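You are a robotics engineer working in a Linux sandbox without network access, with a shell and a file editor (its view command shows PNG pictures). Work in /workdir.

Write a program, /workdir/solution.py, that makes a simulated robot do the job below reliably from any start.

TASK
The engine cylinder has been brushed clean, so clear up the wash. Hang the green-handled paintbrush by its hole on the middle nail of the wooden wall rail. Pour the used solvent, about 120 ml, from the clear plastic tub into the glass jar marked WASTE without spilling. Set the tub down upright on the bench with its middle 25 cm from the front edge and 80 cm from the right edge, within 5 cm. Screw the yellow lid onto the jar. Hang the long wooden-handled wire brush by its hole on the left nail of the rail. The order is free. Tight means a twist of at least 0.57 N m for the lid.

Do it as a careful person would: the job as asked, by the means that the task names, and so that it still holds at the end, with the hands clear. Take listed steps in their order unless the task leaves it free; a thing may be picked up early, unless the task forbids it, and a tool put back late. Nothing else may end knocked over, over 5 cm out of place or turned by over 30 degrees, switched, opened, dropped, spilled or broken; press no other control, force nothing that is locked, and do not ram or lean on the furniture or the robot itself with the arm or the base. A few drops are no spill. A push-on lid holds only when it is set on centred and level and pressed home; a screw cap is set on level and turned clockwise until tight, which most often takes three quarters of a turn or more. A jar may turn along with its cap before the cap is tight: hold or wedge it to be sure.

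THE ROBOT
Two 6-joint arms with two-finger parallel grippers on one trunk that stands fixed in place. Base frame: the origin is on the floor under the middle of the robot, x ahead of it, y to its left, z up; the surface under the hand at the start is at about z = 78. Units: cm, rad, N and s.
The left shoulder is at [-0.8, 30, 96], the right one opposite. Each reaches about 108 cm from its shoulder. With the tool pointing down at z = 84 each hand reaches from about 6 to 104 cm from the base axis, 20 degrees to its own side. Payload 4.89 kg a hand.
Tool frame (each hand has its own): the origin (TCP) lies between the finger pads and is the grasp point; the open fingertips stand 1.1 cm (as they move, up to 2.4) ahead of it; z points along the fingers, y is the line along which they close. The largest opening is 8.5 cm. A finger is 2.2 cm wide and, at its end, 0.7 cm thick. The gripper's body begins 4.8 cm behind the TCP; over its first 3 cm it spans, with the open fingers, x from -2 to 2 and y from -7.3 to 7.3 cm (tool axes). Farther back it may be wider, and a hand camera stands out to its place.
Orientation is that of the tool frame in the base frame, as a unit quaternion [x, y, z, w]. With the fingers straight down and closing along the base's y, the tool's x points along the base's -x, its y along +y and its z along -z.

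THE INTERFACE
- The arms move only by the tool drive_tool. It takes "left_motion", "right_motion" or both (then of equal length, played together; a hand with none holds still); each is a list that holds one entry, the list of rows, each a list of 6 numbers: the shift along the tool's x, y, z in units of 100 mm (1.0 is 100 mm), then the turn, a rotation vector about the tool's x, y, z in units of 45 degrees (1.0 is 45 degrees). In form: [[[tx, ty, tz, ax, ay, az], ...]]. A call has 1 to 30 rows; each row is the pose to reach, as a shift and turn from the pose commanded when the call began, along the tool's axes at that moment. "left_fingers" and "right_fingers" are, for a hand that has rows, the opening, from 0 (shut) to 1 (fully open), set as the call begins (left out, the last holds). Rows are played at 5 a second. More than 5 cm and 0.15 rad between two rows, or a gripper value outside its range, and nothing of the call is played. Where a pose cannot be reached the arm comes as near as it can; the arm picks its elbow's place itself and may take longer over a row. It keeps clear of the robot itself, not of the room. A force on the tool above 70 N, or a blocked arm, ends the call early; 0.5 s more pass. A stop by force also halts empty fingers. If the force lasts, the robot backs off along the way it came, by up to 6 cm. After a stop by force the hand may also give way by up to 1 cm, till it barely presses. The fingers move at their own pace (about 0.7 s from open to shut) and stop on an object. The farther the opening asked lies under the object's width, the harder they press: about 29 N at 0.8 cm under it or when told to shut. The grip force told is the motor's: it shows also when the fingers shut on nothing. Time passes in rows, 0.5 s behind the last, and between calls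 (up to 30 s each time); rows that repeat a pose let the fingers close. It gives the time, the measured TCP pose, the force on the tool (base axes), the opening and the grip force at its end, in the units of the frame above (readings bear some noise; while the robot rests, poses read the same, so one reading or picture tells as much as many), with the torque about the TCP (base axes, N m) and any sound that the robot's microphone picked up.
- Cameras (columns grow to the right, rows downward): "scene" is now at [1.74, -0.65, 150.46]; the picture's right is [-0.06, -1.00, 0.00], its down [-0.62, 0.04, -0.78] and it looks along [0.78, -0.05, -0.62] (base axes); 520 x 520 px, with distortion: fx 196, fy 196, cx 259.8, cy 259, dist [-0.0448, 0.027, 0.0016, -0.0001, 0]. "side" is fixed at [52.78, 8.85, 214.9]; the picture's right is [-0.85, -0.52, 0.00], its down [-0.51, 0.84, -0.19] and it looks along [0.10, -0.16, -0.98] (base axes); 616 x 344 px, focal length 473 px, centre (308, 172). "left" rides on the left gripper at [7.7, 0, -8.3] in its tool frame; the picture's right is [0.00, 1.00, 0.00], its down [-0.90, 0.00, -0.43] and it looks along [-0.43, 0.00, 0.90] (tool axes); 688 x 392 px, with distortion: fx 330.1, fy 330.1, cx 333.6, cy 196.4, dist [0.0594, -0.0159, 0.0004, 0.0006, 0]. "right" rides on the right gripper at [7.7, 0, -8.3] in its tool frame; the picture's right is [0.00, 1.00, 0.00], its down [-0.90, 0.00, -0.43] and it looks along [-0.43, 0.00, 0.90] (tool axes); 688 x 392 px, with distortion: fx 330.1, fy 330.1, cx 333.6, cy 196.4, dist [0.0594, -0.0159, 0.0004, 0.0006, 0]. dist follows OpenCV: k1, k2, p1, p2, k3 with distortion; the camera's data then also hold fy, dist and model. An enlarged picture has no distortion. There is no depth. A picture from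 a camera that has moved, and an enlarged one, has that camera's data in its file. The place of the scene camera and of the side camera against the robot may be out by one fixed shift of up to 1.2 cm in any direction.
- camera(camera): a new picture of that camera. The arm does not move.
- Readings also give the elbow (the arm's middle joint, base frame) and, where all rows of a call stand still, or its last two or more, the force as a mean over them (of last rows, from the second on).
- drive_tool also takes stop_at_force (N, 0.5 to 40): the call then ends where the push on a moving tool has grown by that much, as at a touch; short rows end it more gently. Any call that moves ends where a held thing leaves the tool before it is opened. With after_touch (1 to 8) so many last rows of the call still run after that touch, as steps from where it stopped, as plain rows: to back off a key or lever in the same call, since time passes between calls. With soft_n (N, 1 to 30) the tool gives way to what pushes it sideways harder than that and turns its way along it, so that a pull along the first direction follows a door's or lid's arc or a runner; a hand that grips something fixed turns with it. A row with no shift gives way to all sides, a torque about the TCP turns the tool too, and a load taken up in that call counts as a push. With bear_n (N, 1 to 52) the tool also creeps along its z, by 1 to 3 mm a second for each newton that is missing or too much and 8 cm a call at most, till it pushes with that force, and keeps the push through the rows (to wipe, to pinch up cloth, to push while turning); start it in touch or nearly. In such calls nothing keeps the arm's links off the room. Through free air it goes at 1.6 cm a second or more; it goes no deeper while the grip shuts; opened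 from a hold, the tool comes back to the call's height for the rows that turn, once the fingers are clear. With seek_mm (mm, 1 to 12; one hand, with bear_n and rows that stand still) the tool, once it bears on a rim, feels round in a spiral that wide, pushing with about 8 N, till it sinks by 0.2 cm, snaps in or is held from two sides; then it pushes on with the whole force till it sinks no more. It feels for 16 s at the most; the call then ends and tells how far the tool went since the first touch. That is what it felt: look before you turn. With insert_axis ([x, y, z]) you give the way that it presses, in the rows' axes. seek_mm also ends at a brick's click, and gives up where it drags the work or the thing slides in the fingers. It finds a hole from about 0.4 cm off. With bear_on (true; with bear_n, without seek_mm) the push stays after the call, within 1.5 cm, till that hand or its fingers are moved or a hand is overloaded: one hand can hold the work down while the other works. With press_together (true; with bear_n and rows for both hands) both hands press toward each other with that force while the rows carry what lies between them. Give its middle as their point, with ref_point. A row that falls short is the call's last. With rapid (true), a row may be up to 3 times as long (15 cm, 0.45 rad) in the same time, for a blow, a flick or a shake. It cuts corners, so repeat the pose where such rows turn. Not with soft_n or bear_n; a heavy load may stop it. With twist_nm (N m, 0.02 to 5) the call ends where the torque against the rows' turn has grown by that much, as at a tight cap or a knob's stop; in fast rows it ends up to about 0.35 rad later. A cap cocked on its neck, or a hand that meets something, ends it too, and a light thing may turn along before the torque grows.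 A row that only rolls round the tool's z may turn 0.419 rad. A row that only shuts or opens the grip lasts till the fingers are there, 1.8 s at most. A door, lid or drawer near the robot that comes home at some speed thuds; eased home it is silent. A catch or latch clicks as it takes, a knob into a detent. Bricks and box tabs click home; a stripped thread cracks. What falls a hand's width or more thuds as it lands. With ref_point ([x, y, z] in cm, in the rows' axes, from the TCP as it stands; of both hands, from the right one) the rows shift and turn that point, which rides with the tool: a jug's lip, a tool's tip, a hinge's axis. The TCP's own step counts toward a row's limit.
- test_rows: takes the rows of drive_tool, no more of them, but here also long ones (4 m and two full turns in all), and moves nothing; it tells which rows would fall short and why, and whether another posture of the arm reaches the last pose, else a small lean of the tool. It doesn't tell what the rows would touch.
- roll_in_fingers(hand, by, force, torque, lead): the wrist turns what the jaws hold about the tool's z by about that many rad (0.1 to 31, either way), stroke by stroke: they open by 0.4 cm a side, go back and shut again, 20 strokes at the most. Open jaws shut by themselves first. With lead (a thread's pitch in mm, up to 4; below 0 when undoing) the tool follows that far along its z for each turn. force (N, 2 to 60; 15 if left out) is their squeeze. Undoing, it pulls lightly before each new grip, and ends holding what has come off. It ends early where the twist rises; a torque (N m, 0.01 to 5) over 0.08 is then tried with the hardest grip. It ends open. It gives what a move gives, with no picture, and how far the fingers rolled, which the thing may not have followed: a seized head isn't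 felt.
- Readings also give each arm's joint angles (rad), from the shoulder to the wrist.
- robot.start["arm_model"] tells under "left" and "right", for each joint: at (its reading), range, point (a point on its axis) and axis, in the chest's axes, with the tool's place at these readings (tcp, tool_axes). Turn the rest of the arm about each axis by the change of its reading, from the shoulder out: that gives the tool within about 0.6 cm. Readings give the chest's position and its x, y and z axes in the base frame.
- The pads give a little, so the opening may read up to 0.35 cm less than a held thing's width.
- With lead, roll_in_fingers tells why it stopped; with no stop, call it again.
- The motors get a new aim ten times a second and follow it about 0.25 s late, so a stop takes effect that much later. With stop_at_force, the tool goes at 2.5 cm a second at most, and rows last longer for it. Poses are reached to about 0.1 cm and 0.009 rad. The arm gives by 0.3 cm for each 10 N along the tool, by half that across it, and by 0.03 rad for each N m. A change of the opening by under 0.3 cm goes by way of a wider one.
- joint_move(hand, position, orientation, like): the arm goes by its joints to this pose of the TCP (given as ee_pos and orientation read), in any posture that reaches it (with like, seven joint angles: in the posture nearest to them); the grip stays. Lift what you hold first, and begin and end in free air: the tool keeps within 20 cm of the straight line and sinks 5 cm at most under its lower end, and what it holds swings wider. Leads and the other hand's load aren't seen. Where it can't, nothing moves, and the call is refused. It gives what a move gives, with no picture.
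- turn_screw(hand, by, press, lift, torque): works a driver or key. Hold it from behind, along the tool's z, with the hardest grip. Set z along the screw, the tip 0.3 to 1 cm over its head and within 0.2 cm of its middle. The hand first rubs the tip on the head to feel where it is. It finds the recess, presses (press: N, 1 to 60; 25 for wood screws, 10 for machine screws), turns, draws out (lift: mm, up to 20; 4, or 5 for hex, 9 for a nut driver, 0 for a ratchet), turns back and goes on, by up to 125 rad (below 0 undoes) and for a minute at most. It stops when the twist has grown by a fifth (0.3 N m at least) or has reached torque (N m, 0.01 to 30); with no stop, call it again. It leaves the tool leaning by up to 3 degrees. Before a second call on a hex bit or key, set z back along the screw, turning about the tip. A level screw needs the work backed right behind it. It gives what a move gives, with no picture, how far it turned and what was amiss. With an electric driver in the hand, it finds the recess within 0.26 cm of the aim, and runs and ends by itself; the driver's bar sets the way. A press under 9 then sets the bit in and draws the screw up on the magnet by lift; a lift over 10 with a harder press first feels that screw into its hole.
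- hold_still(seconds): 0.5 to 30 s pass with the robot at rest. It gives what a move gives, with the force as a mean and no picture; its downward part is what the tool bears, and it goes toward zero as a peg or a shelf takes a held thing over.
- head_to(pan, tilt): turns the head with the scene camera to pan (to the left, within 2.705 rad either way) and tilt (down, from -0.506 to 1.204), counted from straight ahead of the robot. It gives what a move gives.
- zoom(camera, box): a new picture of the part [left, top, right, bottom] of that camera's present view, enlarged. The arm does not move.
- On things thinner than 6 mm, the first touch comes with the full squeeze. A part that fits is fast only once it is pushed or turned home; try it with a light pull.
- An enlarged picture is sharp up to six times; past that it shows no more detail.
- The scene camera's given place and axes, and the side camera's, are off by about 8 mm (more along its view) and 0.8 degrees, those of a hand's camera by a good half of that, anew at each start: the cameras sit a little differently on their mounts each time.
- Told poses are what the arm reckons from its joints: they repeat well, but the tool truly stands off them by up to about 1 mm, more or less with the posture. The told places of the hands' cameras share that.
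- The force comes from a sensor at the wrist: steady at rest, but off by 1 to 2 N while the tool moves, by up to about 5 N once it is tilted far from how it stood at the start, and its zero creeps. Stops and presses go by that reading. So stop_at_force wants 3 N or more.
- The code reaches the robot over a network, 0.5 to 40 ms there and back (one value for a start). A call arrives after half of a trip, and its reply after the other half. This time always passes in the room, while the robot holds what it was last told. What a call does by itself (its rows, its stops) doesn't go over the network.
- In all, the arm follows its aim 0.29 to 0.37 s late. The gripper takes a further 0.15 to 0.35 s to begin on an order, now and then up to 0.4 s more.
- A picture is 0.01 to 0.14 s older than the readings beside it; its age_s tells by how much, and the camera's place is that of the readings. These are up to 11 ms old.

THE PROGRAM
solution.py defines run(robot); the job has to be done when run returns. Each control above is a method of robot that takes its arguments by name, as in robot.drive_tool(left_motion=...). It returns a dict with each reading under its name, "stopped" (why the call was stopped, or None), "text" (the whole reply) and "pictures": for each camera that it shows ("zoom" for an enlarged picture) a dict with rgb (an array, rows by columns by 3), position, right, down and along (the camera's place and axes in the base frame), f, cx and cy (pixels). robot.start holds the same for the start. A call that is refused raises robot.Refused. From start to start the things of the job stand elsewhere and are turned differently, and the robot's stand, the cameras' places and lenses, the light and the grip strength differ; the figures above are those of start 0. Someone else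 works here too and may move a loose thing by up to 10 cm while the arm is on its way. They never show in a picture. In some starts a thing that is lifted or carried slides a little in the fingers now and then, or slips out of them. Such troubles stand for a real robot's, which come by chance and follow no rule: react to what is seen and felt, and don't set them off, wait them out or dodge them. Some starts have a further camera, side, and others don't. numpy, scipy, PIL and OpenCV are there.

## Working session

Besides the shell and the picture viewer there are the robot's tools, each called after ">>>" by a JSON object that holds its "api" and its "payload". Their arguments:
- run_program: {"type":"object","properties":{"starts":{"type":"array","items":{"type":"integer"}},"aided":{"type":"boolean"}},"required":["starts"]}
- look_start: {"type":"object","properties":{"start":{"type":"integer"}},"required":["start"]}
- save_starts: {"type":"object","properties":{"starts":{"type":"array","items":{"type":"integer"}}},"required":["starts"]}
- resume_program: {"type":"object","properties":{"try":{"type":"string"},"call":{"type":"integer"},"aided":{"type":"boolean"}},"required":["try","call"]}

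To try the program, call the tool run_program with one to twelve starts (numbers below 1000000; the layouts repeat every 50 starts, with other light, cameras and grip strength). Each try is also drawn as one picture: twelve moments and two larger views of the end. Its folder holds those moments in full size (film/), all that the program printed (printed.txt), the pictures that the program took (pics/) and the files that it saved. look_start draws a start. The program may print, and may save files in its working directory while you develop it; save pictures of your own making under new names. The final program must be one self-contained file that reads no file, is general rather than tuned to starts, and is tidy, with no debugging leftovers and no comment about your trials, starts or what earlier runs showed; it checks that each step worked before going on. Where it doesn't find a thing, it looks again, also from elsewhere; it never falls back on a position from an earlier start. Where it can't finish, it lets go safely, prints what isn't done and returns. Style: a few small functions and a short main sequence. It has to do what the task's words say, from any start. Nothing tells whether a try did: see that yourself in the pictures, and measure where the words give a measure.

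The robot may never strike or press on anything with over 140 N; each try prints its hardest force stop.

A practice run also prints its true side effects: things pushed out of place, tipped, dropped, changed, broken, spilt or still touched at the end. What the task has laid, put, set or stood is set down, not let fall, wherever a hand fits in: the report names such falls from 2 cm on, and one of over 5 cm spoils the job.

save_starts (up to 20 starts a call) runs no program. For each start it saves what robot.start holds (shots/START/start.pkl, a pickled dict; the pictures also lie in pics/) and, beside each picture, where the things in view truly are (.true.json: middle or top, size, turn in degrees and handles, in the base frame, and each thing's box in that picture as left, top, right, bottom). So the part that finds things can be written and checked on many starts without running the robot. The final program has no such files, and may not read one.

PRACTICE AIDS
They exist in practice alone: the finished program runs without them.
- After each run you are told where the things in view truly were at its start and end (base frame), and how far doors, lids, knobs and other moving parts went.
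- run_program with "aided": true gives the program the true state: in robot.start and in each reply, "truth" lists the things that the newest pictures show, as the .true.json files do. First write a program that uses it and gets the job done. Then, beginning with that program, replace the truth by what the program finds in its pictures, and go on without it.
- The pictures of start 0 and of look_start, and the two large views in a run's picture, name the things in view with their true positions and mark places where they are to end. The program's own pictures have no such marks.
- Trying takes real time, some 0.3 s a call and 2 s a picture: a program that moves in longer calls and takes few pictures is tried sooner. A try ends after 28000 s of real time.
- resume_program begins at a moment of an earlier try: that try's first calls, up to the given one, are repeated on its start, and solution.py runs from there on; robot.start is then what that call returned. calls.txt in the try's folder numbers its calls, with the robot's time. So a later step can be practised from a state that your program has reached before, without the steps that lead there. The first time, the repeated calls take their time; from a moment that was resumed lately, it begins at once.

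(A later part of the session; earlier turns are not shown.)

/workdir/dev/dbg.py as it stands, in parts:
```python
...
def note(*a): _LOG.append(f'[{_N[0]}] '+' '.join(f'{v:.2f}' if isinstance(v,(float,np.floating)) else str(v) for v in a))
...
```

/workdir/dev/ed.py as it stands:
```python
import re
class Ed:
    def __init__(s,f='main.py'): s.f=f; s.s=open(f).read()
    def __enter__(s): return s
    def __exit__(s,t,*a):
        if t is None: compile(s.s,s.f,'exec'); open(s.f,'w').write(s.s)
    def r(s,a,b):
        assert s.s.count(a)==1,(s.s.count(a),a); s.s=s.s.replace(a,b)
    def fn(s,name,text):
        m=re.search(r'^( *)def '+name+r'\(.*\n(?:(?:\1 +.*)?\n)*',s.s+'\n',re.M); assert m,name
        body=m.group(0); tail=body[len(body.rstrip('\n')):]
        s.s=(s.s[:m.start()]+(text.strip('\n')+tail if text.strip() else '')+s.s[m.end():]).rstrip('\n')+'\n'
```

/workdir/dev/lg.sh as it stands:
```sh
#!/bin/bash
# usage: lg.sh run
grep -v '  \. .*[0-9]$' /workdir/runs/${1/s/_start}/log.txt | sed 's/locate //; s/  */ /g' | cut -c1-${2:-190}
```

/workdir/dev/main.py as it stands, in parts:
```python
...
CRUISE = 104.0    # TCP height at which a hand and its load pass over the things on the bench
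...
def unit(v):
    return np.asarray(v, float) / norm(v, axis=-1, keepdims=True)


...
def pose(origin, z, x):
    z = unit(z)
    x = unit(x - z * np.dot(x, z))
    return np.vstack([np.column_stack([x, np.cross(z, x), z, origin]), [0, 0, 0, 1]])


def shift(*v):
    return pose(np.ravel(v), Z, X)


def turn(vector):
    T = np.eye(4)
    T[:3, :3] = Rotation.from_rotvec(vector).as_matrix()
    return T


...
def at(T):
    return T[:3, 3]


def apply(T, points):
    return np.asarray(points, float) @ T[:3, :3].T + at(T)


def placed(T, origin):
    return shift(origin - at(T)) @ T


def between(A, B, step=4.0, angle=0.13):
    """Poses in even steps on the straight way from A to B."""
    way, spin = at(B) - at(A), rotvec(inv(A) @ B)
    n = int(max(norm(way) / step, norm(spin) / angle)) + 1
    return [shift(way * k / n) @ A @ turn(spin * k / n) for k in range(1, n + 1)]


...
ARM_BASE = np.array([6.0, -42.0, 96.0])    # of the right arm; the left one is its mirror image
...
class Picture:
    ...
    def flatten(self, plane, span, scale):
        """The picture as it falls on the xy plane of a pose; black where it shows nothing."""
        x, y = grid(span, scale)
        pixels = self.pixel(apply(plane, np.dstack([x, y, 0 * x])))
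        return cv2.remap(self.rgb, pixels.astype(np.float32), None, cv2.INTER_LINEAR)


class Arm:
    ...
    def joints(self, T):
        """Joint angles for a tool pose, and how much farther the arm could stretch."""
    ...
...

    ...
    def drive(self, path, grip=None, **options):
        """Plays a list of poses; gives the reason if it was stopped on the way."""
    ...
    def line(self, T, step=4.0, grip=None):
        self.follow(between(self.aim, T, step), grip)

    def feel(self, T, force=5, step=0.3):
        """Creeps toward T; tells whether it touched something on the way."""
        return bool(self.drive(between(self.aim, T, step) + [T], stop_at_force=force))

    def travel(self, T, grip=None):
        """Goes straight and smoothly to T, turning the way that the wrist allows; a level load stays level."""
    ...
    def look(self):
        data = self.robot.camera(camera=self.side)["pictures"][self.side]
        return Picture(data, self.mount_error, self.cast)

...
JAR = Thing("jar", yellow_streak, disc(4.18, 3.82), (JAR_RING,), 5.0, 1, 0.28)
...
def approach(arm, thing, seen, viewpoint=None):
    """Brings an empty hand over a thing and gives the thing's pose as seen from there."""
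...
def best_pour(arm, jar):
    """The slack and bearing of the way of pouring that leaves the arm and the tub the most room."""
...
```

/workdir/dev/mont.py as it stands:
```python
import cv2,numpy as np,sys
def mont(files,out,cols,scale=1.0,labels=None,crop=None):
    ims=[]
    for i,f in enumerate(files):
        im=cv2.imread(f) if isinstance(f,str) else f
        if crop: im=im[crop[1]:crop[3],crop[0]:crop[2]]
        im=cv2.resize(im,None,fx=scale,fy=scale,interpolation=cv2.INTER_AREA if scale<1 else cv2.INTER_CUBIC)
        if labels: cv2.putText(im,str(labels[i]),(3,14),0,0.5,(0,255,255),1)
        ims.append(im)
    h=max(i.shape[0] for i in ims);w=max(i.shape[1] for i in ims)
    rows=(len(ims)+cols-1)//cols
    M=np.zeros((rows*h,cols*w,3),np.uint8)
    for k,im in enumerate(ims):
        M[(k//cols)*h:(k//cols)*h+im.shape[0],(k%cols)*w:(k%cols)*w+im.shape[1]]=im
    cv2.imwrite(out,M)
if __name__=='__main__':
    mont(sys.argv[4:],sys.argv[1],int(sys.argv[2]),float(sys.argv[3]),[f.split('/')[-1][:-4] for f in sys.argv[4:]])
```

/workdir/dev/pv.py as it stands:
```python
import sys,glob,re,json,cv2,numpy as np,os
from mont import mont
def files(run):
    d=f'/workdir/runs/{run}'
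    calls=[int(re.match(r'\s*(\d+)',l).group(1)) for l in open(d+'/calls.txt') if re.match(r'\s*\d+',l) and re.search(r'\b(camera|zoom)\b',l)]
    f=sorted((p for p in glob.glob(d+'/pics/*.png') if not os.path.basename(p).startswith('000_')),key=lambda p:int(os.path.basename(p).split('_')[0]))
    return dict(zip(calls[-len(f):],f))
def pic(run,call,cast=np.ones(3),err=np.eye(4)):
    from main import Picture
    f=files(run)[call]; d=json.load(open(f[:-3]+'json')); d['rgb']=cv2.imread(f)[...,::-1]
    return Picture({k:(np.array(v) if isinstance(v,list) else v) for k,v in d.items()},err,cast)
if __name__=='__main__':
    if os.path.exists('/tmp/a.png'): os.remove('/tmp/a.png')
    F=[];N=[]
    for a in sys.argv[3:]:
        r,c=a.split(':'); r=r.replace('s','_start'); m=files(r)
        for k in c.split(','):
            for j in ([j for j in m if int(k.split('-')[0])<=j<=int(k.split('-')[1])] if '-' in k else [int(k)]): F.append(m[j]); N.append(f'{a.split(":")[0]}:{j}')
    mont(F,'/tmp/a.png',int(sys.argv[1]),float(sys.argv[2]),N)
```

>>> {"api": "run_program", "payload": {"starts": [0], "aided": true}}

```text
start 0: the program crashed; ended at 211 s after 89 calls; force stops 0; side effects: none; picture: runs/020_start0/film.png
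truly, at the start (base frame, cm): pale bristled brush middle [79.3, -27.4, 84.1], turned 54.0 degrees; middle nail top [99.5, -7.0, 130.4], turned -90.0 degrees; wash tub middle [84.7, -27.8, 80.7], turned -144.0 degrees; waste jar middle [56.9, -25.2, 84.9], turned 166.0 degrees; wash bench top [62.2, -5.0, 78.0], turned -90.0 degrees; wire brush middle [67.6, 16.3, 80.0], turned 94.0 degrees; left nail top [99.5, 4.0, 130.4], turned -90.0 degrees
truly, at the end (base frame, cm): pale bristled brush middle [99.8, -7.1, 122.7], turned -176.0 degrees; middle nail top [99.5, -7.0, 130.4], turned -90.0 degrees; wash tub middle [84.7, -27.8, 80.7], turned -144.0 degrees; waste jar middle [56.9, -25.2, 84.9], turned 166.0 degrees; wash bench top [62.2, -5.0, 78.0], turned -90.0 degrees; wire brush middle [67.6, 16.3, 80.0], turned 94.0 degrees; left nail top [99.5, 4.0, 130.4], turned -90.0 degrees; cylinder barrel middle [82.1, -11.4, 84.3], turned -90.0 degrees
truly, parts that move: parts scale tare button slides from 0 (shut) to 2 (open) mm: -0 at the start, -0 to -0 on the way, -0 at the end; vice jaw slides from 0 (shut) to 80 (open) mm: 0 at the start, 0 to 0 on the way, 0 at the end
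Traceback (most recent call last):
  File "solution.py", line 921, in run
    try: _run(_Robot(robot))
         ~~~~^^^^^^^^^^^^^^^
  File "solution.py", line 871, in run
    paintbrush = ready and attempt("the paintbrush", hang, arms, seen, PAINTBRUSH)
                           ~~~~~~~^^^^^^^^^^^^^^^^^^^^^^^^^^^^^^^^^^^^^^^^^^^^^^^^
  File "solution.py", line 859, in attempt
    step(arms, *args)
    ~~~~^^^^^^^^^^^^^
  File "solution.py", line 639, in hang
    if not hangs(arm.look(), brush, tip):
           ~~~~~^^^^^^^^^^^^^^^^^^^^^^^^
  File "solution.py", line 615, in hangs
    return brush.colour(picture.flatten(plane, 2, 4)).max(1).mean() > 0.6
           ~~~~~~~~~~~~^^^^^^^^^^^^^^^^^^^^^^^^^^^^^^
TypeError: green() missing 1 required positional argument: 'scale'
```

```bash
cd /workdir/dev; ./lg.sh 020s0 | head -100
```

```text
[7] lid 45 c 0.82 ok [ 41.69 -30.25 78.75] err [-0.31 -0.25]
[10] lid 13 c 0.75 ok [ 41.94 -30.19 78.75] err [-0.06 -0.19]
[25] jar 45 c 0.76 ok [ 56.75 -25.25 90.4 ] err [-0.15 -0.05]
[27] paintbrush 45 c 0.60 ok [ 77.13 -30.4 84.1 ] err [-0.11 -0.16 -0. ]
[32] lid 13 c 0.72 ok [ 42.31 -30. 78.75] err [0.31 0. ]
[47] wire brush 45 c 0.68 ok [67.37 16.37 81.4 ] err [-0.23 0.07 -0.5 ]
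[50] # survey [101.94 -7.04 129.64] [46.62 -4.88 78. ]
[53] # sight_circle 0.97 0.92
[55] # sight_circle 0.98 0.90
[60] paintbrush 13 c 0.89 ok [ 77.21 -30.29 84.1 ] err [-0.04 -0.06 -0. ]
[70] # sight_circle 0.98 1.02
[72] # sight_circle 0.94 0.88
[74] # sight_circle 0.86 0.88
[76] # sight_circle 0.99 1.00
[82] # sight_circle 0.99 1.00
[82] # thread [ 2.63 -0.08 -0.47] [6.5 0.11 2.64]
[89] cpu 10.41
```

```bash
cd /workdir/dev; python - <<'EOF'
from ed import Ed
with Ed() as e:
    e.r("brush.colour(picture.flatten(plane, 2, 4))","brush.colour(picture.flatten(plane, 2, 4), 4)")
    e.r("4.7, 0.12","4.7, 0.105")
    e.fn('raised','')
    e.r("self.travel(raised(T, CRUISE), grip)","self.travel(self.above(T), grip)")
    e.r("self.line(raised(self.aim, CRUISE), 2)","self.line(self.above(self.aim), 2)")
    e.r('''    def slack(self, T, load''','''    def above(self, T):
        """T lifted to cruising height, and drawn in if the arm's reach asks for it."""
        lifted = shift(Z * max(0, CRUISE - T[2, 3])) @ T
        choices = [shift(-back * self.outward(at(T))) @ lifted for back in range(15)]
        return max(choices, key=lambda choice: min(self.joints(choice)[1], 0.5))

    def outward(self, spot):
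        return unit((spot - apply(self.mirror, ARM_BASE)) * [1, 1, 0])

    def slack(self, T, load''')
    e.r("out = unit((spot - apply(arm.mirror, ARM_BASE)) * [1, 1, 0])","out = arm.outward(spot)")
    e.r("    inward = unit((apply(arm.mirror, ARM_BASE) - lid) * [1, 1, 0])\n","")
    e.r("lid + back * inward + height","lid - back * arm.outward(lid) + height")
    # one tub grip
    e.fn('tub_grip','')
    e.r("FULL_TILT = 90\n",'''TUB_GRIP = pose([-7.2, 0, -0.1], np.tan(rad(8)) * X - Z, -Y)    # on a sloping end wall
TUB_LIP = shift(6.7, -4.4, 0) @ turn(-Z * rad(45))              # the far corner, on the camera's side
FULL_TILT = 90
''')
    e.r("inv(shift(6.7, 4.4 * side, 0) @ turn(Z * side * rad(45)))","inv(TUB_LIP)")
    e.r('''    jar = approach(arm, JAR, seen)
    side = max((1, -1), key=lambda side: best_pour(arm, jar, side))
''','''    approach(arm, JAR, seen)
''')
    e.s=e.s.replace("tub_grip(side)","TUB_GRIP").replace("jar, side, bearing","jar, bearing").replace("jar, side, best","jar, best").replace("jar, side)","jar)").replace("seen, side)","seen)").replace("seen[JAR], side","seen[JAR]")
EOF
wc main.py; grep -n 'side' main.py | sed -n '18,40p' | cut -c1-100; cat main.py dbg.py > ../solution.py
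```

```text
  879  5248 38919 main.py
426:        views.append((picture, (max(found, key=cv2.contourArea)[:, 0] @ sides).max(0)))
429:        outlines = [(picture.pixel(rims + [*p[6:], lid[2]], picture.pose @ shift(p[:3]) @ turn(p
472:    """The tip of the nail near a guess, by triangulation from both sides of a view."""
473:    for aside in (3, 4):
475:        for side in (-aside, aside):
476:            arm.travel(view @ shift(0, side, 0))
653:TUB_LIP = shift(6.7, -4.4, 0) @ turn(-Z * rad(45))              # the far corner, on the camera'
757:    underside = shift(-0.7 * Z) @ arm.pose @ inv(LID_GRIP)
758:    _, lid = match(arm.look(), LID, underside, 2, 16, [0])
759:    DEBUG(_, at(inv(underside) @ lid), at(lid))
760:    arm.line(shift((at(seen[JAR]) - at(underside)) * [1, 1, 0]) @ arm.aim)
775:    """Nudges the hand toward bearing down with force and not pushing sideways."""
852:        print(f"Could not clear the {arm.side} hand: {trouble}")
```

>>> {"api": "run_program", "payload": {"starts": [0], "aided": true}}

```text
start 0: the program ran to its end; ended at 1289 s after 847 calls; force stops 0; side effects: none; picture: runs/021_start0/film.png
truly, at the start (base frame, cm): pale bristled brush middle [79.3, -27.4, 84.1], turned 54.0 degrees; middle nail top [99.5, -7.0, 130.4], turned -90.0 degrees; wash tub middle [84.7, -27.8, 80.7], turned -144.0 degrees; waste jar middle [56.9, -25.2, 84.9], turned 166.0 degrees; wash bench top [62.2, -5.0, 78.0], turned -90.0 degrees; wire brush middle [67.6, 16.3, 80.0], turned 94.0 degrees; left nail top [99.5, 4.0, 130.4], turned -90.0 degrees
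truly, at the end (base frame, cm): pale bristled brush middle [99.8, -6.9, 122.7], turned 162.0 degrees; middle nail top [99.5, -7.0, 130.4], turned -90.0 degrees; wash tub middle [46.9, -4.8, 80.7], turned 180.0 degrees; waste jar middle [58.1, -25.4, 84.9], turned 172.0 degrees; wash bench top [62.2, -5.0, 78.0], turned -90.0 degrees; wire brush middle [100.5, 3.9, 117.6], turned -170.0 degrees; left nail top [99.5, 4.0, 130.4], turned -90.0 degrees
truly, parts that move: parts scale tare button slides from 0 (shut) to 2 (open) mm: -0 at the start, -0 to -0 on the way, -0 at the end; vice jaw slides from 0 (shut) to 80 (open) mm: 0 at the start, 0 to 0 on the way, 0 at the end
Trouble with the lid: the lid took only 0.10 N m
Trouble with the lid: the lid took only 0.12 N m
Trouble with the lid: the jar is nowhere to be seen
Trouble with the lid: the jar is nowhere to be seen
Not done: screwing the lid on
```

```bash
cd /workdir/dev; ./lg.sh 021s0 | sed -n '16,100p'
```

```text
[80] # thread [ 2.63 -0.02 -0.44] [6.5 0.12 2.64]
[92] # sight_circle 0.97 1.02
[94] # sight_circle 0.97 1.02
[100] wire brush 13 c 0.85 ok [67.75 16. 81.4 ] err [ 0.15 -0.3 -0.5 ]
[109] # sight_circle 0.62 0.95
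[111] # sight_circle 0.90 1.02
[113] # sight_circle 0.94 1.02
[115] # sight_circle 0.77 1.10
[118] # sight_circle 0.96 1.00
[118] # thread [ 2.63 -0.02 -0.48] [6.47 0.08 1.35]
[130] jar 13 c 0.81 ok [ 56.75 -25.19 90.4 ] err [-0.15 0.01]
[133] tub 45 c 0.53 ok [ 84.29 -27.8 83.5 ] err [-0.41 -0. 0. ]
[136] tub 13 c 0.70 ok [ 84.59 -27.76 83.5 ] err [-0.11 0.04 0. ]
[139] tub 13 c 0.58 ok [ 84.71 -27.83 83.5 ] err [ 0.01 -0.03 0. ]
[147] jar 13 c 0.78 ok [ 56.88 -25.25 90.4 ] err [-0.02 -0.05]
[150] jar 13 c 0.56 ok [ 56.75 -25.31 90.4 ] err [-0.15 -0.11]
[161] . r 25 t 407.90 [39.44, -4.85, 83.39] F [-0.5, -0.1, 1.5] Mz 0.01 gap 0.29 23.70 !! stopped in row 16 (right hand): the force on the tool changed by as much as was asked; the commanded
[167] tub 13 c 0.66 ok [46.75 -4.88 83.5 ] err [-0.15 -0.08 0. ]
[168] # empty_tub 86.79 86.06 85.50
[171] lid 5 c 0.04 NONE [ 56.56 -25.31 92.2 ] err [14.56 4.69]
[174] jar 13 c 0.79 ok [ 56.75 -25.19 90.4 ] err [-0.15 0.01]
[177] lid 13 c 0.87 ok [ 42.19 -30. 78.75] err [0.19 0. ]
[185] jar 13 c 0.80 ok [ 56.81 -25.12 90.4 ] err [-0.09 0.07]
[187] # set_lid 0.45 [-1. 0.69 0. ] [ 57.85 -25.78 94.01]
[189] . r 28 t 459.80 [54.7, -25.3, 93.22] F [-0.2, -0.2, 0.6] Mz 0.02 gap 8.16 28.30 !! stopped in row 18 (right hand): the force on the tool changed by as much as was asked; the commanded 
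[195] lid 5 c 0.86 ok [ 56.81 -25.06 92.2 ] err [0.11 0.04]
[199] . r 18 t 482.90 [56.78, -25.1, 94.64] F [0.2, -0.3, 0.6] Mz 0.02 gap 4.24 0.40 !! stopped in row 12 (right hand): the force on the tool changed by as much as was asked; the commanded p
[218] . r 6 t 515.80 [56.93, -25.34, 94.33] F [0.5, -0.1, 5.2] Mz -0.02 gap 4.20 0.70 !! stopped in row 5 (right hand): the torque grew by the amount asked; the commanded pose is now the mea
[224] . r 6 t 521.80 [57.02, -25.31, 94.32] F [-1.9, -0.8, 6.7] Mz -0.07 gap 4.24 2.20 !! stopped in row 2 (right hand): the torque grew by the amount asked; the commanded pose is now the me
[229] . r 6 t 527.00 [57.01, -25.3, 94.36] F [-0.4, 0.6, 4.3] Mz -0.03 gap 4.20 0.10 !! stopped in row 2 (right hand): the torque grew by the amount asked; the commanded pose is now the meas
[235] . r 6 t 533.00 [57.06, -25.27, 94.37] F [-0.1, 0.8, 4.9] Mz -0.02 gap 4.20 0.20 !! stopped in row 2 (right hand): the torque grew by the amount asked; the commanded pose is now the mea
[241] . r 6 t 539.00 [57.07, -25.25, 94.35] F [-0.3, 1.7, 5.3] Mz -0.05 gap 4.20 0.80 !! stopped in row 2 (right hand): the torque grew by the amount asked; the commanded pose is now the mea
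[247] . r 18 t 561.40 [56.88, -25.12, 94.36] F [0.3, -0.3, 0.7] Mz 0.02 gap 4.15 0.00 !! stopped in row 14 (right hand): the force on the tool changed by as much as was asked; the commanded 
[253] . r 6 t 567.40 [56.96, -25.12, 94.34] F [-2.6, -0.7, 5.7] Mz 0.00 gap 4.20 0.00 !! stopped in row 2 (right hand): the torque grew by the amount asked; the commanded pose is now the mea
[258] . r 6 t 572.60 [57.04, -25.16, 94.35] F [-0.2, 0.4, 4.4] Mz 0.01 gap 4.15 0.00 !! stopped in row 2 (right hand): the torque grew by the amount asked; the commanded pose is now the meas
[263] . r 6 t 577.80 [57.1, -25.13, 94.35] F [1.0, -1.6, 3.3] Mz -0.03 gap 4.20 0.10 !! stopped in row 2 (right hand): the torque grew by the amount asked; the commanded pose is now the meas
[268] . r 6 t 583.00 [57.18, -25.15, 94.35] F [0.4, -0.5, 4.4] Mz -0.01 gap 4.20 0.00 !! stopped in row 2 (right hand): the torque grew by the amount asked; the commanded pose is now the mea
[273] . r 6 t 588.20 [57.28, -25.14, 94.34] F [0.7, -0.6, 4.0] Mz -0.03 gap 4.20 0.10 !! stopped in row 2 (right hand): the torque grew by the amount asked; the commanded pose is now the mea
[278] . r 6 t 593.40 [57.34, -25.14, 94.33] F [-0.5, -0.4, 5.1] Mz -0.02 gap 4.20 0.10 !! stopped in row 2 (right hand): the torque grew by the amount asked; the commanded pose is now the me
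[283] . r 6 t 598.60 [57.4, -25.15, 94.32] F [-0.3, -0.2, 4.8] Mz -0.03 gap 4.20 0.10 !! stopped in row 2 (right hand): the torque grew by the amount asked; the commanded pose is now the mea
[288] . r 6 t 603.80 [57.52, -25.24, 94.32] F [-0.8, -0.1, 5.0] Mz -0.02 gap 4.24 0.00 !! stopped in row 2 (right hand): the torque grew by the amount asked; the commanded pose is now the me
[294] . r 6 t 610.40 [57.6, -25.29, 94.34] F [-0.9, 0.5, 4.6] Mz -0.05 gap 4.15 0.00 !! stopped in row 2 (right hand): the torque grew by the amount asked; the commanded pose is now the meas
[300] . r 6 t 616.40 [57.71, -25.3, 94.28] F [-0.8, -0.8, 3.9] Mz -0.01 gap 4.20 0.10 !! stopped in row 2 (right hand): the torque grew by the amount asked; the commanded pose is now the mea
[306] . r 6 t 622.40 [57.79, -25.32, 94.29] F [0.2, -0.4, 5.2] Mz -0.03 gap 4.24 0.10 !! stopped in row 2 (right hand): the torque grew by the amount asked; the commanded pose is now the mea
[312] . r 6 t 628.50 [57.89, -25.37, 94.25] F [0.4, 0.6, 4.9] Mz -0.03 gap 4.24 0.10 !! stopped in row 2 (right hand): the torque grew by the amount asked; the commanded pose is now the meas
[317] . r 6 t 633.70 [57.98, -25.38, 94.21] F [0.5, -0.1, 4.9] Mz -0.02 gap 4.28 0.00 !! stopped in row 2 (right hand): the torque grew by the amount asked; the commanded pose is now the mea
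[322] . r 6 t 638.90 [58.08, -25.45, 94.18] F [0.2, 0.9, 4.8] Mz 0.00 gap 4.28 0.20 !! stopped in row 2 (right hand): the torque grew by the amount asked; the commanded pose is now the measu
[328] . r 6 t 645.00 [58.22, -25.52, 94.14] F [0.7, -0.8, 4.4] Mz -0.01 gap 4.28 0.00 !! stopped in row 3 (right hand): the torque grew by the amount asked; the commanded pose is now the mea
[334] . r 6 t 651.10 [58.33, -25.64, 94.12] F [0.2, 0.6, 4.6] Mz 0.00 gap 4.32 0.20 !! stopped in row 3 (right hand): the torque grew by the amount asked; the commanded pose is now the measu
[339] . r 6 t 656.50 [58.41, -25.74, 94.07] F [0.4, -0.3, 5.7] Mz -0.02 gap 4.37 0.00 !! stopped in row 3 (right hand): the torque grew by the amount asked; the commanded pose is now the mea
[344] . r 6 t 661.80 [58.54, -25.86, 94.04] F [0.5, 0.4, 4.9] Mz 0.00 gap 4.37 0.10 !! stopped in row 3 (right hand): the torque grew by the amount asked; the commanded pose is now the measu
[349] . r 6 t 667.20 [58.66, -25.98, 94.02] F [-0.6, 0.9, 4.7] Mz -0.01 gap 4.37 0.00 !! stopped in row 3 (right hand): the torque grew by the amount asked; the commanded pose is now the mea
[354] . r 18 t 680.00 [56.84, -25.09, 94.36] F [-0.1, 0.0, 1.2] Mz 0.00 gap 4.15 0.30 !! stopped in row 15 (right hand): the force on the tool changed by as much as was asked; the commanded 
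[360] . r 6 t 686.00 [56.91, -25.07, 94.34] F [-1.8, -0.2, 5.0] Mz 0.00 gap 4.15 0.10 !! stopped in row 2 (right hand): the torque grew by the amount asked; the commanded pose is now the mea
[365] . r 6 t 691.20 [57.0, -25.08, 94.33] F [-0.1, -0.6, 5.3] Mz -0.05 gap 4.15 0.10 !! stopped in row 2 (right hand): the torque grew by the amount asked; the commanded pose is now the mea
[370] . r 6 t 696.40 [57.06, -25.1, 94.36] F [-0.8, -0.3, 5.7] Mz -0.06 gap 4.15 0.00 !! stopped in row 2 (right hand): the torque grew by the amount asked; the commanded pose is now the mea
[375] . r 6 t 701.60 [57.15, -25.1, 94.35] F [0.1, 0.4, 5.0] Mz -0.04 gap 4.15 0.00 !! stopped in row 2 (right hand): the torque grew by the amount asked; the commanded pose is now the measu
[380] . r 6 t 706.80 [57.22, -25.1, 94.33] F [-0.1, -0.2, 5.8] Mz -0.07 gap 4.20 0.00 !! stopped in row 2 (right hand): the torque grew by the amount asked; the commanded pose is now the mea
[385] . r 6 t 712.00 [57.31, -25.13, 94.33] F [-0.4, 0.2, 5.9] Mz -0.07 gap 4.20 0.10 !! stopped in row 2 (right hand): the torque grew by the amount asked; the commanded pose is now the mea
[390] . r 6 t 717.20 [57.37, -25.14, 94.31] F [-0.6, 0.0, 5.1] Mz -0.03 gap 4.20 0.00 !! stopped in row 2 (right hand): the torque grew by the amount asked; the commanded pose is now the mea
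[395] . r 6 t 722.40 [57.46, -25.22, 94.32] F [-1.2, 0.1, 5.3] Mz -0.05 gap 4.20 0.10 !! stopped in row 2 (right hand): the torque grew by the amount asked; the commanded pose is now the mea
[400] . r 6 t 727.60 [57.53, -25.25, 94.29] F [-1.1, 0.5, 4.6] Mz -0.03 gap 4.20 0.10 !! stopped in row 2 (right hand): the torque grew by the amount asked; the commanded pose is now the mea
[406] . r 6 t 733.70 [57.66, -25.3, 94.28] F [-0.6, 0.5, 4.7] Mz -0.04 gap 4.24 0.00 !! stopped in row 2 (right hand): the torque grew by the amount asked; the commanded pose is now the meas
[412] . r 6 t 739.70 [57.73, -25.32, 94.27] F [0.0, 0.2, 5.6] Mz -0.02 gap 4.28 0.10 !! stopped in row 2 (right hand): the torque grew by the amount asked; the commanded pose is now the meas
[418] . r 6 t 746.00 [57.81, -25.39, 94.23] F [-0.3, -0.1, 5.3] Mz 0.00 gap 4.28 0.10 !! stopped in row 2 (right hand): the torque grew by the amount asked; the commanded pose is now the mea
[423] . r 6 t 751.20 [57.91, -25.45, 94.18] F [0.4, 0.6, 4.9] Mz -0.02 gap 4.28 0.00 !! stopped in row 2 (right hand): the torque grew by the amount asked; the commanded pose is now the meas
[428] . r 6 t 756.40 [58.0, -25.54, 94.2] F [0.0, -0.3, 4.8] Mz 0.01 gap 4.28 0.00 !! stopped in row 3 (right hand): the torque grew by the amount asked; the commanded pose is now the measur
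[433] . r 6 t 761.70 [58.15, -25.62, 94.16] F [0.4, 1.0, 5.3] Mz 0.00 gap 4.28 0.10 !! stopped in row 2 (right hand): the torque grew by the amount asked; the commanded pose is now the measu
[439] . r 6 t 767.80 [58.25, -25.76, 94.12] F [-0.2, 0.6, 5.9] Mz -0.04 gap 4.37 0.10 !! stopped in row 3 (right hand): the torque grew by the amount asked; the commanded pose is now the mea
[445] . r 6 t 774.00 [58.34, -25.93, 94.07] F [-0.7, 1.1, 5.3] Mz -0.01 gap 4.37 0.10 !! stopped in row 3 (right hand): the torque grew by the amount asked; the commanded pose is now the mea
[451] . r 6 t 780.20 [58.42, -26.18, 94.04] F [-0.2, 1.3, 5.8] Mz -0.05 gap 4.39 0.00 !! stopped in row 3 (right hand): the torque grew by the amount asked; the commanded pose is now the mea
[457] . r 6 t 788.50 [58.48, -26.44, 93.99] F [-1.7, 0.6, 6.3] Mz -0.01 gap 4.39 0.00 !! stopped in row 3 (right hand): the torque grew by the amount asked; the commanded pose is now the mea
[458] PRINT Trouble with the lid: the lid took only 0.10 N m
[465] lid 5 c 0.93 ok [ 57.38 -25.19 92.2 ] err [-0.02 0.01]
[469] . r 18 t 823.50 [56.89, -25.16, 94.33] F [0.0, -0.2, 0.9] Mz 0.02 gap 4.24 1.10 !! stopped in row 14 (right hand): the force on the tool changed by as much as was asked; the commanded 
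[475] . r 6 t 831.20 [57.01, -25.14, 94.34] F [-0.6, -0.9, 4.2] Mz -0.01 gap 4.12 0.00 !! stopped in row 2 (right hand): the torque grew by the amount asked; the commanded pose is now the me
[480] . r 6 t 837.30 [57.12, -25.12, 94.32] F [-0.3, 0.3, 4.6] Mz -0.05 gap 4.12 0.00 !! stopped in row 2 (right hand): the torque grew by the amount asked; the commanded pose is now the mea
[485] . r 6 t 842.50 [57.17, -25.14, 94.31] F [0.2, -0.2, 4.8] Mz -0.01 gap 4.24 0.10 !! stopped in row 2 (right hand): the torque grew by the amount asked; the commanded pose is now the mea
[490] . r 6 t 847.70 [57.26, -25.18, 94.3] F [0.9, 0.5, 4.6] Mz 0.00 gap 4.24 0.10 !! stopped in row 2 (right hand): the torque grew by the amount asked; the commanded pose is now the measur
[495] . r 6 t 852.90 [57.33, -25.21, 94.3] F [-0.1, -0.5, 5.3] Mz 0.00 gap 4.24 0.00 !! stopped in row 2 (right hand): the torque grew by the amount asked; the commanded pose is now the meas
[500] . r 6 t 858.10 [57.41, -25.22, 94.28] F [0.7, -0.5, 4.8] Mz 0.00 gap 4.24 0.10 !! stopped in row 2 (right hand): the torque grew by the amount asked; the commanded pose is now the meas
[505] . r 6 t 863.30 [57.46, -25.29, 94.27] F [-0.6, -1.1, 6.8] Mz -0.02 gap 4.28 0.20 !! stopped in row 2 (right hand): the torque grew by the amount asked; the commanded pose is now the me
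[510] . r 6 t 868.50 [57.53, -25.35, 94.24] F [-0.3, -0.4, 6.6] Mz -0.04 gap 4.32 0.10 !! stopped in row 2 (right hand): the torque grew by the amount asked; the commanded pose is now the me
[515] . r 6 t 873.70 [57.57, -25.44, 94.23] F [-0.3, -0.6, 7.2] Mz -0.04 gap 4.37 0.40 !! stopped in row 2 (right hand): the torque grew by the amount asked; the commanded pose is now the me
[521] . r 6 t 879.80 [57.67, -25.51, 94.16] F [-2.3, -0.1, 8.0] Mz -0.04 gap 4.39 0.40 !! stopped in row 2 (right hand): the torque grew by the amount asked; the commanded pose is now the me
```

```bash
cd /workdir/dev; grep -E '^\[(20[0-9]|21[0-7])\]' ../runs/021_start0/log.txt | cut -c1-100; python pv.py 4 0.6 021s0:87,109,115,118,125,150,168,177,185,187,195,465
cat > lg.sh <<'EOF'
#!/bin/bash
grep -v '  \. .*[0-9]$' /workdir/runs/${1/s/_start}/log.txt | sed 's/locate //; s/  */ /g; s/stopped in row [0-9]* (.* hand): //; s/the force on the tool changed by as much.*/touch/; s/; the commanded.*//' | cut -c1-${2:-150}
EOF
```

```text
[200]   . r 3 t 484.10 [56.78, -25.09, 94.59] F [-2.3, -0.6, 11.4] Mz 0.01 gap 4.28 1.80
[201]   . r 3 t 485.30 [56.81, -25.09, 94.54] F [-5.0, -0.7, 21.2] Mz 0.01 gap 4.39 4.40
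[202]   . r 2 t 487.00 [56.82, -25.06, 94.52] F [-3.4, -0.6, 30.0] Mz 0.02 gap 4.44 7.30
[203]   . r 1 t 487.80 [56.82, -25.08, 94.5] F [-4.0, -0.9, 34.0] Mz 0.02 gap 4.51 8.10
[204]   . r 6 t 490.40 [56.82, -25.06, 94.49] F [-3.3, -0.5, 34.6] Mz 0.09 gap 4.51 8.30
[205]   . r 6 t 492.20 [56.83, -25.08, 94.46] F [-1.9, -1.7, 36.6] Mz 0.10 gap 4.56 9.60
[206]   . r 6 t 494.10 [56.83, -25.11, 94.44] F [-1.8, -2.0, 36.4] Mz 0.10 gap 4.56 9.70
[207]   . r 6 t 495.90 [56.87, -25.11, 94.42] F [-1.8, -1.9, 36.3] Mz 0.10 gap 4.56 9.70
[208]   . r 6 t 497.70 [56.87, -25.11, 94.4] F [-1.1, 0.5, 36.1] Mz 0.10 gap 4.56 9.70
[209]   . r 6 t 499.60 [56.86, -25.11, 94.37] F [1.3, 1.1, 34.7] Mz 0.10 gap 4.60 11.00
[210]   . r 6 t 501.50 [56.92, -25.1, 94.34] F [0.3, 0.3, 37.1] Mz 0.10 gap 4.60 11.20
[211]   . r 6 t 503.30 [56.95, -25.11, 94.33] F [0.8, -1.2, 38.3] Mz 0.10 gap 4.60 11.40
[212]   . r 6 t 505.10 [56.99, -25.14, 94.32] F [0.7, -0.7, 38.3] Mz 0.10 gap 4.56 10.20
[213]   . r 6 t 507.00 [57.0, -25.2, 94.31] F [1.6, -1.1, 35.3] Mz 0.10 gap 4.51 8.50
[214]   . r 6 t 508.80 [56.98, -25.25, 94.28] F [0.7, -3.8, 38.5] Mz 0.10 gap 4.60 10.70
[215]   . r 6 t 510.60 [56.94, -25.29, 94.25] F [1.2, -4.1, 36.3] Mz 0.12 gap 4.56 9.50
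[216]   . r 6 t 512.50 [56.89, -25.32, 94.22] F [-1.7, -4.3, 39.0] Mz 0.09 gap 4.60 10.90
[217]   . r 6 t 514.30 [56.84, -25.33, 94.25] F [-1.7, -3.9, 36.6] Mz 0.11 gap 4.56 10.10
```

View /tmp/a.png

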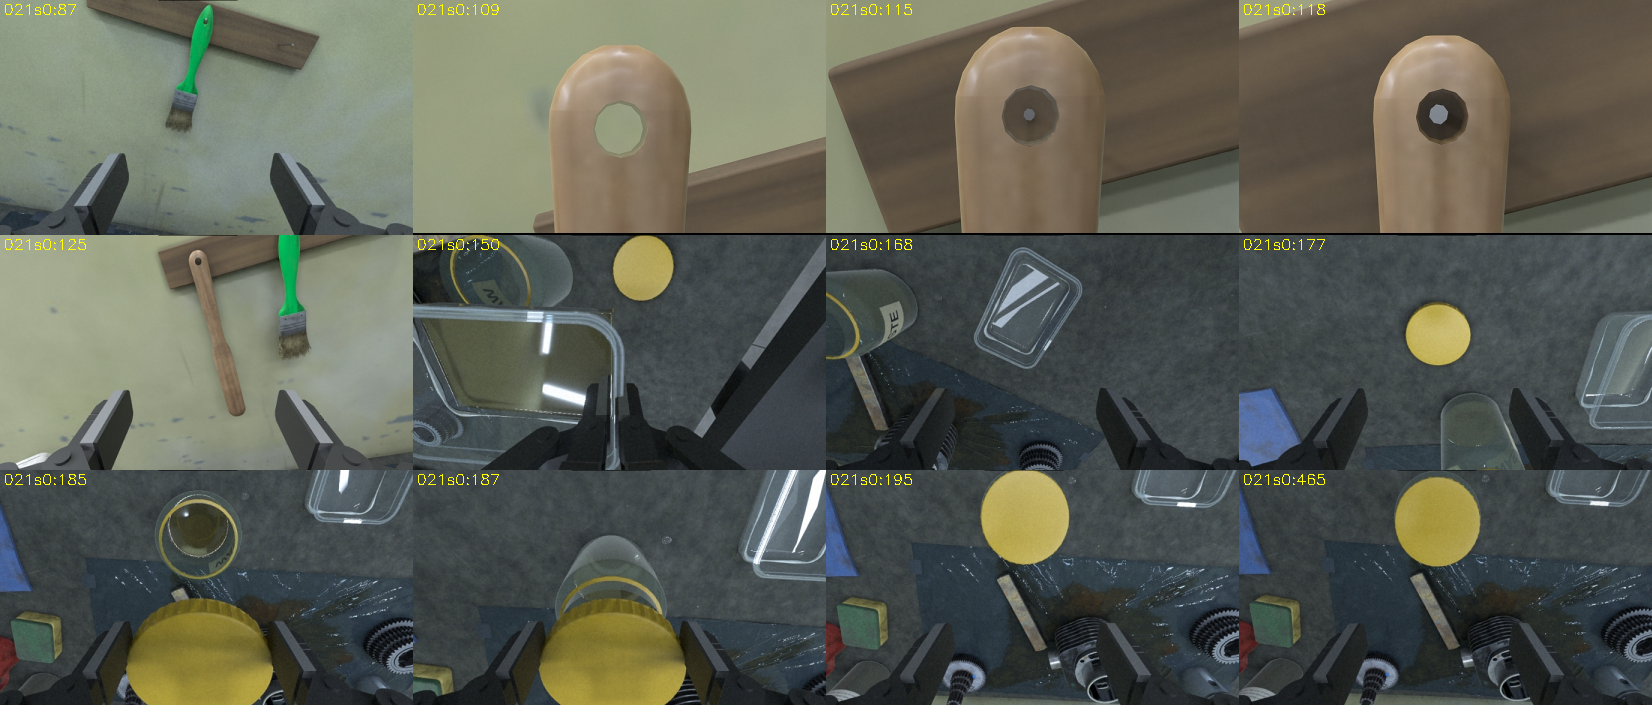

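```bash
cd /workdir/dev; head -14 ../runs/009_start0/printed.txt | cut -c1-130; grep -E '^\[(17[89]|18[0-9]|19[0-2])\]' ../runs/021_start0/log.txt | cut -c1-100
```

```text
 t 4.7 [ 44.06 -30.04  81.53] F [ 0.1 -0.2  0. ] M [0.04 0.02 0.01] gap 8.52 0.1 q6 -0.037 []
down t 6.9 [ 44.09 -30.02  79.47] F [-0.2 -0.3  0.1] M [ 0.03 -0.03  0.  ] gap 8.52 0.0 q6 -0.037 []
grip t 9.3 [ 44.1  -30.02  79.46] F [-0.2  0.1  2.5] M [-0.07  0.04 -0.01] gap 8.08 28.2 q6 -0.035 []
     [('lid', [42.0, -30.0, 78.8], -90.0, 0), ('waste jar', [56.9, -25.2, 84.9], 166.0, 0)]
up t 10.8 [ 44.02 -30.02  82.41] F [ 0.2  0.1 -0.4] M [-0.01  0.03  0.01] gap 8.08 29.4 q6 -0.037 []
     [('lid', [41.9, -30.0, 81.7], -90.0, 0), ('waste jar', [56.9, -25.2, 84.9], 166.0, 0)]
rel [2.12 0.02 0.71]
over t 20.2 [ 54.78 -25.    94.96] F [-0.1 -0.6 -0.3] M [ 0.09 -0.02  0.01] gap 8.08 29.1 q6 -2.941 []
     [('lid', [56.9, -25.3, 94.3], 83.0, 0), ('waste jar', [56.9, -25.2, 84.9], 166.0, 0)]
L t 26.7 [ 47.64 -14.79  89.04] F [-0.3  3.   1.4] M [-0.18  0.01 -0.23] gap 8.52 0.0 q6 -0.084 []
set t 31.4 [ 54.77 -25.    92.4 ] F [-0.1 -0.7  0.2] M [0.04 0.04 0.01] gap 8.08 29.2 q6 -2.943 ["stopped in row 21 (right hand): 
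     [('lid', [56.9, -25.3, 91.7], 83.0, 0), ('waste jar', [56.9, -25.3, 84.9], 166.0, 0)]
turn t 37.7 [ 58.91 -25.94  92.22] F [1.1 0.2 5.1] M [-0.07  0.07  0.09] gap 8.08 29.0 q6 0.391 []
     [('lid', [56.9, -25.2, 91.5], -109.0, 0), ('waste jar', [56.9, -25.2, 84.9], 132.0, 0)]
[178]   . r 7 t 435.90 [40.04, -29.95, 86.43] F [-0.3, -0.5, 0.3] Mz 0.00 gap 8.52 0.10
[179]   . r 17 t 439.90 [40.04, -29.95, 79.44] F [-0.4, -0.2, -0.1] Mz 0.00 gap 8.52 0.00
[180]   . r 4 t 441.80 [40.05, -29.95, 79.45] F [-0.2, 0.6, 2.5] Mz -0.01 gap 8.16 28.20
[181]   . r 9 t 444.20 [40.02, -29.94, 82.45] F [-0.2, -0.2, -0.8] Mz 0.01 gap 8.16 28.50
[182]   . r 13 t 447.40 [40.0, -29.96, 103.98] F [-0.3, -0.6, -0.4] Mz 0.01 gap 8.16 28.10
[183]   . r 13 t 450.60 [59.58, -25.04, 104.0] F [-0.6, -0.6, -0.3] Mz 0.01 gap 8.16 28.90
[184]   . r 3 t 451.90 [59.61, -25.02, 103.35] F [0.3, -0.1, 0.2] Mz 0.01 gap 8.16 28.90
[185] locate jar 13 c 0.80 ok [ 56.81 -25.12  90.4 ] err [-0.09  0.07]
[186]   . r 9 t 454.40 [54.72, -25.28, 95.37] F [0.1, -0.2, 0.3] Mz 0.02 gap 8.16 28.00
[187] # set_lid 0.45 [-1.    0.69  0.  ] [ 57.85 -25.78  94.01]
[188]   . r 3 t 455.70 [54.72, -25.28, 95.37] F [0.2, -0.4, 0.3] Mz 0.01 gap 8.16 28.80
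[189]   . r 28 t 459.80 [54.7, -25.3, 93.22] F [-0.2, -0.2, 0.6] Mz 0.02 gap 8.16 28.30 !! stopped i
[190]   . r 4 t 461.70 [54.71, -25.3, 93.22] F [0.3, 0.0, -0.4] Mz 0.02 gap 8.52 0.10
[191]   . r 9 t 464.10 [54.7, -25.27, 97.19] F [0.1, 0.1, -0.4] Mz 0.01 gap 8.52 0.00
[192]   . r 6 t 465.90 [54.7, -25.25, 103.99] F [-0.2, -0.1, -0.3] Mz 0.00 gap 8.52 0.00
```

```bash
cd /workdir/dev; cat > t2.py <<'EOF'
def run(robot):
    robot.start['pictures']={'right':robot.camera(camera='right')['pictures']['right']}
    R=Arm(robot,'right')
    def st(tag):
        R.look(); l,j=TRUTH['lid'],TRUTH['waste jar']
        note(tag,at(R.pose),'lid',l['centre'],l['tilt'],'jar',j['centre'][:2],j['tilt'],'gap',R.gap)
    st('start'); T=placed(R.aim,[54.92,-25.3,94.2])
    for d in ((0,0),(0.15,0),(0,0.2),(-0.3,0),(0.35,0),(0,-0.4),(-0.55,0)):
        j=np.r_[TRUTH['waste jar']['centre'][:2],0]-[56.9,-25.2,0]
        R.line(shift(j)@shift(*d,0)@T,0.5); R.feel(shift(-2.5*Z)@R.aim,4,0.1); st(f'touch {d}')
        if R.pose[2,3]>92.7:
            R.drive([R.aim]*3,bear_n=8,seek_mm=6); R.aim=R.pose; st('   seek')
        R.drive(between(R.aim,shift(1.5*Z)@R.aim,0.3))
EOF
cat main.py t2.py dbg.py > ../solution.py
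```

```text
(no output)
```

>>> {"api": "resume_program", "payload": {"try": "021_start0", "call": 188, "aided": true}}

```text
start 0: the program ran to its end; ended at 527 s after 32 calls; force stops 0; side effects: waste jar/cap is still touched; picture: runs/022_start0/film.png
truly, at the start (base frame, cm): pale bristled brush middle [79.3, -27.4, 84.1], turned 54.0 degrees; middle nail top [99.5, -7.0, 130.4], turned -90.0 degrees; wash tub middle [84.7, -27.8, 80.7], turned -144.0 degrees; waste jar middle [56.9, -25.2, 84.9], turned 166.0 degrees; wash bench top [62.2, -5.0, 78.0], turned -90.0 degrees; wire brush middle [67.6, 16.3, 80.0], turned 94.0 degrees; left nail top [99.5, 4.0, 130.4], turned -90.0 degrees
truly, at the end (base frame, cm): pale bristled brush middle [99.8, -6.9, 122.7], turned 162.0 degrees; middle nail top [99.5, -7.0, 130.4], turned -90.0 degrees; wash tub middle [46.9, -4.8, 80.7], turned 180.0 degrees; waste jar middle [56.9, -24.4, 86.4], turned 178.0 degrees; wash bench top [62.2, -5.0, 78.0], turned -90.0 degrees; wire brush middle [100.5, 3.9, 117.6], turned -170.0 degrees; left nail top [99.5, 4.0, 130.4], turned -90.0 degrees; lid middle [57.0, -24.5, 93.2], turned -85.0 degrees; rusty flat bar middle [76.8, -24.0, 78.5], turned -152.0 degrees; cylinder barrel middle [82.1, -11.4, 84.3], turned -90.0 degrees; gear axle middle [93.3, -36.8, 84.8], turned -90.0 degrees; sponge middle [80.0, -55.0, 79.6]; cluster gear middle [93.3, -36.8, 82.3], turned -90.0 degrees; parts scale tare button middle [49.9, 59.5, 79.9], slid to -0.0 (shut 0.0, open 0.2); rag middle [60.7, -65.2, 78.3], its own corners [[49.7, -55.2, 78.3], [50.5, -75.6, 78.3], [71.1, -74.8, 78.3], [70.3, -54.4, 78.4]], 100% lying open
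truly, parts that move: parts scale tare button slides from 0 (shut) to 2 (open) mm: -0 at the start, -0 to -0 on the way, -0 at the end; vice jaw slides from 0 (shut) to 80 (open) mm: 0 at the start, 0 to 0 on the way, 0 at the end
```

```bash
cd /workdir/dev; ./lg.sh 022s0 200 | grep -v 'touch$' | head -50
```

```text
[2] start [ 54.73 -25.26 95.36] lid [56.7, -25.1, 94.7] 1 jar [56.9, -25.2] 0 gap 8.16
[5] touch (0, 0) [ 54.91 -25.27 92.42] lid [56.9, -25.1, 91.7] 0 jar [56.9, -25.1] 0 gap 8.16
[9] touch (0.15, 0) [ 54.94 -25.15 93.22] lid [56.9, -25.0, 92.5] 0 jar [56.8, -25.0] 0 gap 8.16
[10] . r 3 t 486.50 [55.15, -24.74, 92.42] F [-4.3, 0.3, 7.8] Mz -0.01 gap 8.16 27.40 !! the right tool went since the first touch: [0.23, 0.37, 0.02]
[11] seek [ 55.15 -24.74 92.42] lid [57.2, -24.5, 91.7] 0 jar [57.2, -24.5] 0 gap 8.16
[15] touch (0, 0.2) [ 55.44 -24.48 92.49] lid [57.5, -24.4, 91.7] 1 jar [57.4, -24.3] 1 gap 8.11
[19] touch (-0.3, 0) [ 55.06 -24.43 92.46] lid [57.1, -24.3, 91.7] 1 jar [57.1, -24.2] 1 gap 8.11
[23] touch (0.35, 0) [ 55.48 -24.43 92.5 ] lid [57.6, -24.3, 91.7] 1 jar [57.5, -24.2] 1 gap 8.11
[27] touch (0, -0.4) [ 55.57 -24.68 92.49] lid [57.6, -24.5, 91.7] 1 jar [57.5, -24.5] 1 gap 8.11
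[31] touch (-0.55, 0) [ 54.92 -24.63 92.49] lid [57.0, -24.5, 91.7] 1 jar [56.9, -24.4] 1 gap 8.11
[32] cpu 0.37
```

```bash
cd /workdir/dev; cat > t2.py <<'EOF'
def run(robot):
    robot.start['pictures']={'right':robot.camera(camera='right')['pictures']['right']}
    R=Arm(robot,'right')
    def st(tag):
        R.look(); l,j=TRUTH['lid'],TRUTH['waste jar']
        note(tag,at(R.pose),'lid',l['centre'],l['tilt'],'jar',j['centre'],j['tilt'],'gap',R.gap)
    st('start'); T=placed(R.aim,[54.92,-25.3,94.2])
    for d in ((0.35,0),(0,-0.4),(-0.35,0.2),(0.2,0.2)):
        j=np.r_[TRUTH['waste jar']['centre'][:2],0]-[56.9,-25.2,0]
        R.line(shift(j)@shift(*d,0)@T,0.5); R.feel(shift(-2.5*Z)@R.aim,4,0.1); st(f'touch {d}')
        if R.pose[2,3]>92.7:
            R.drive([R.aim]*3,bear_n=4,seek_mm=6); R.aim=R.pose; st('   seek')
        R.drive([R.aim@shift(-2*X)@turn(-Z*0.1*k)@shift(2*X) for k in range(1,8)],bear_n=10); R.aim=R.pose
        R.drive(between(R.aim,shift(1.5*Z)@R.aim,0.3)); st('   lifted')
        if TRUTH['waste jar']['centre'][2]>85.2: break
EOF
cat main.py t2.py dbg.py > ../solution.py
```

```text
(no output)
```

>>> {"api": "resume_program", "payload": {"try": "021_start0", "call": 188, "aided": true}}

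```text
start 0: the program ran to its end; ended at 520 s after 34 calls; force stops 0; side effects: waste jar/cap is still touched; picture: runs/023_start0/film.png
truly, at the start (base frame, cm): pale bristled brush middle [79.3, -27.4, 84.1], turned 54.0 degrees; middle nail top [99.5, -7.0, 130.4], turned -90.0 degrees; wash tub middle [84.7, -27.8, 80.7], turned -144.0 degrees; waste jar middle [56.9, -25.2, 84.9], turned 166.0 degrees; wash bench top [62.2, -5.0, 78.0], turned -90.0 degrees; wire brush middle [67.6, 16.3, 80.0], turned 94.0 degrees; left nail top [99.5, 4.0, 130.4], turned -90.0 degrees
truly, at the end (base frame, cm): pale bristled brush middle [99.8, -6.9, 122.7], turned 162.0 degrees; middle nail top [99.5, -7.0, 130.4], turned -90.0 degrees; wash tub middle [46.9, -4.8, 80.7], turned 180.0 degrees; waste jar middle [55.9, -24.8, 84.9], turned -41.0 degrees; wash bench top [62.2, -5.0, 78.0], turned -90.0 degrees; wire brush middle [100.5, 3.9, 117.6], turned -170.0 degrees; left nail top [99.5, 4.0, 130.4], turned -90.0 degrees; lid middle [56.2, -24.8, 92.8], turned -45.0 degrees; rusty flat bar middle [76.8, -24.0, 78.5], turned -152.0 degrees; cylinder barrel middle [82.1, -11.4, 84.3], turned -90.0 degrees; sponge middle [80.0, -55.0, 79.6]; gear axle middle [93.3, -36.8, 84.8], turned -90.0 degrees; cluster gear middle [93.3, -36.8, 82.3], turned -90.0 degrees; rag middle [60.7, -65.2, 78.3], its own corners [[49.7, -55.2, 78.3], [50.5, -75.6, 78.3], [71.1, -74.8, 78.3], [70.3, -54.4, 78.4]], 100% lying open; parts scale tare button middle [49.9, 59.5, 79.9], slid to -0.0 (shut 0.0, open 0.2)
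truly, parts that move: parts scale tare button slides from 0 (shut) to 2 (open) mm: -0 at the start, -0 to -0 on the way, -0 at the end
```

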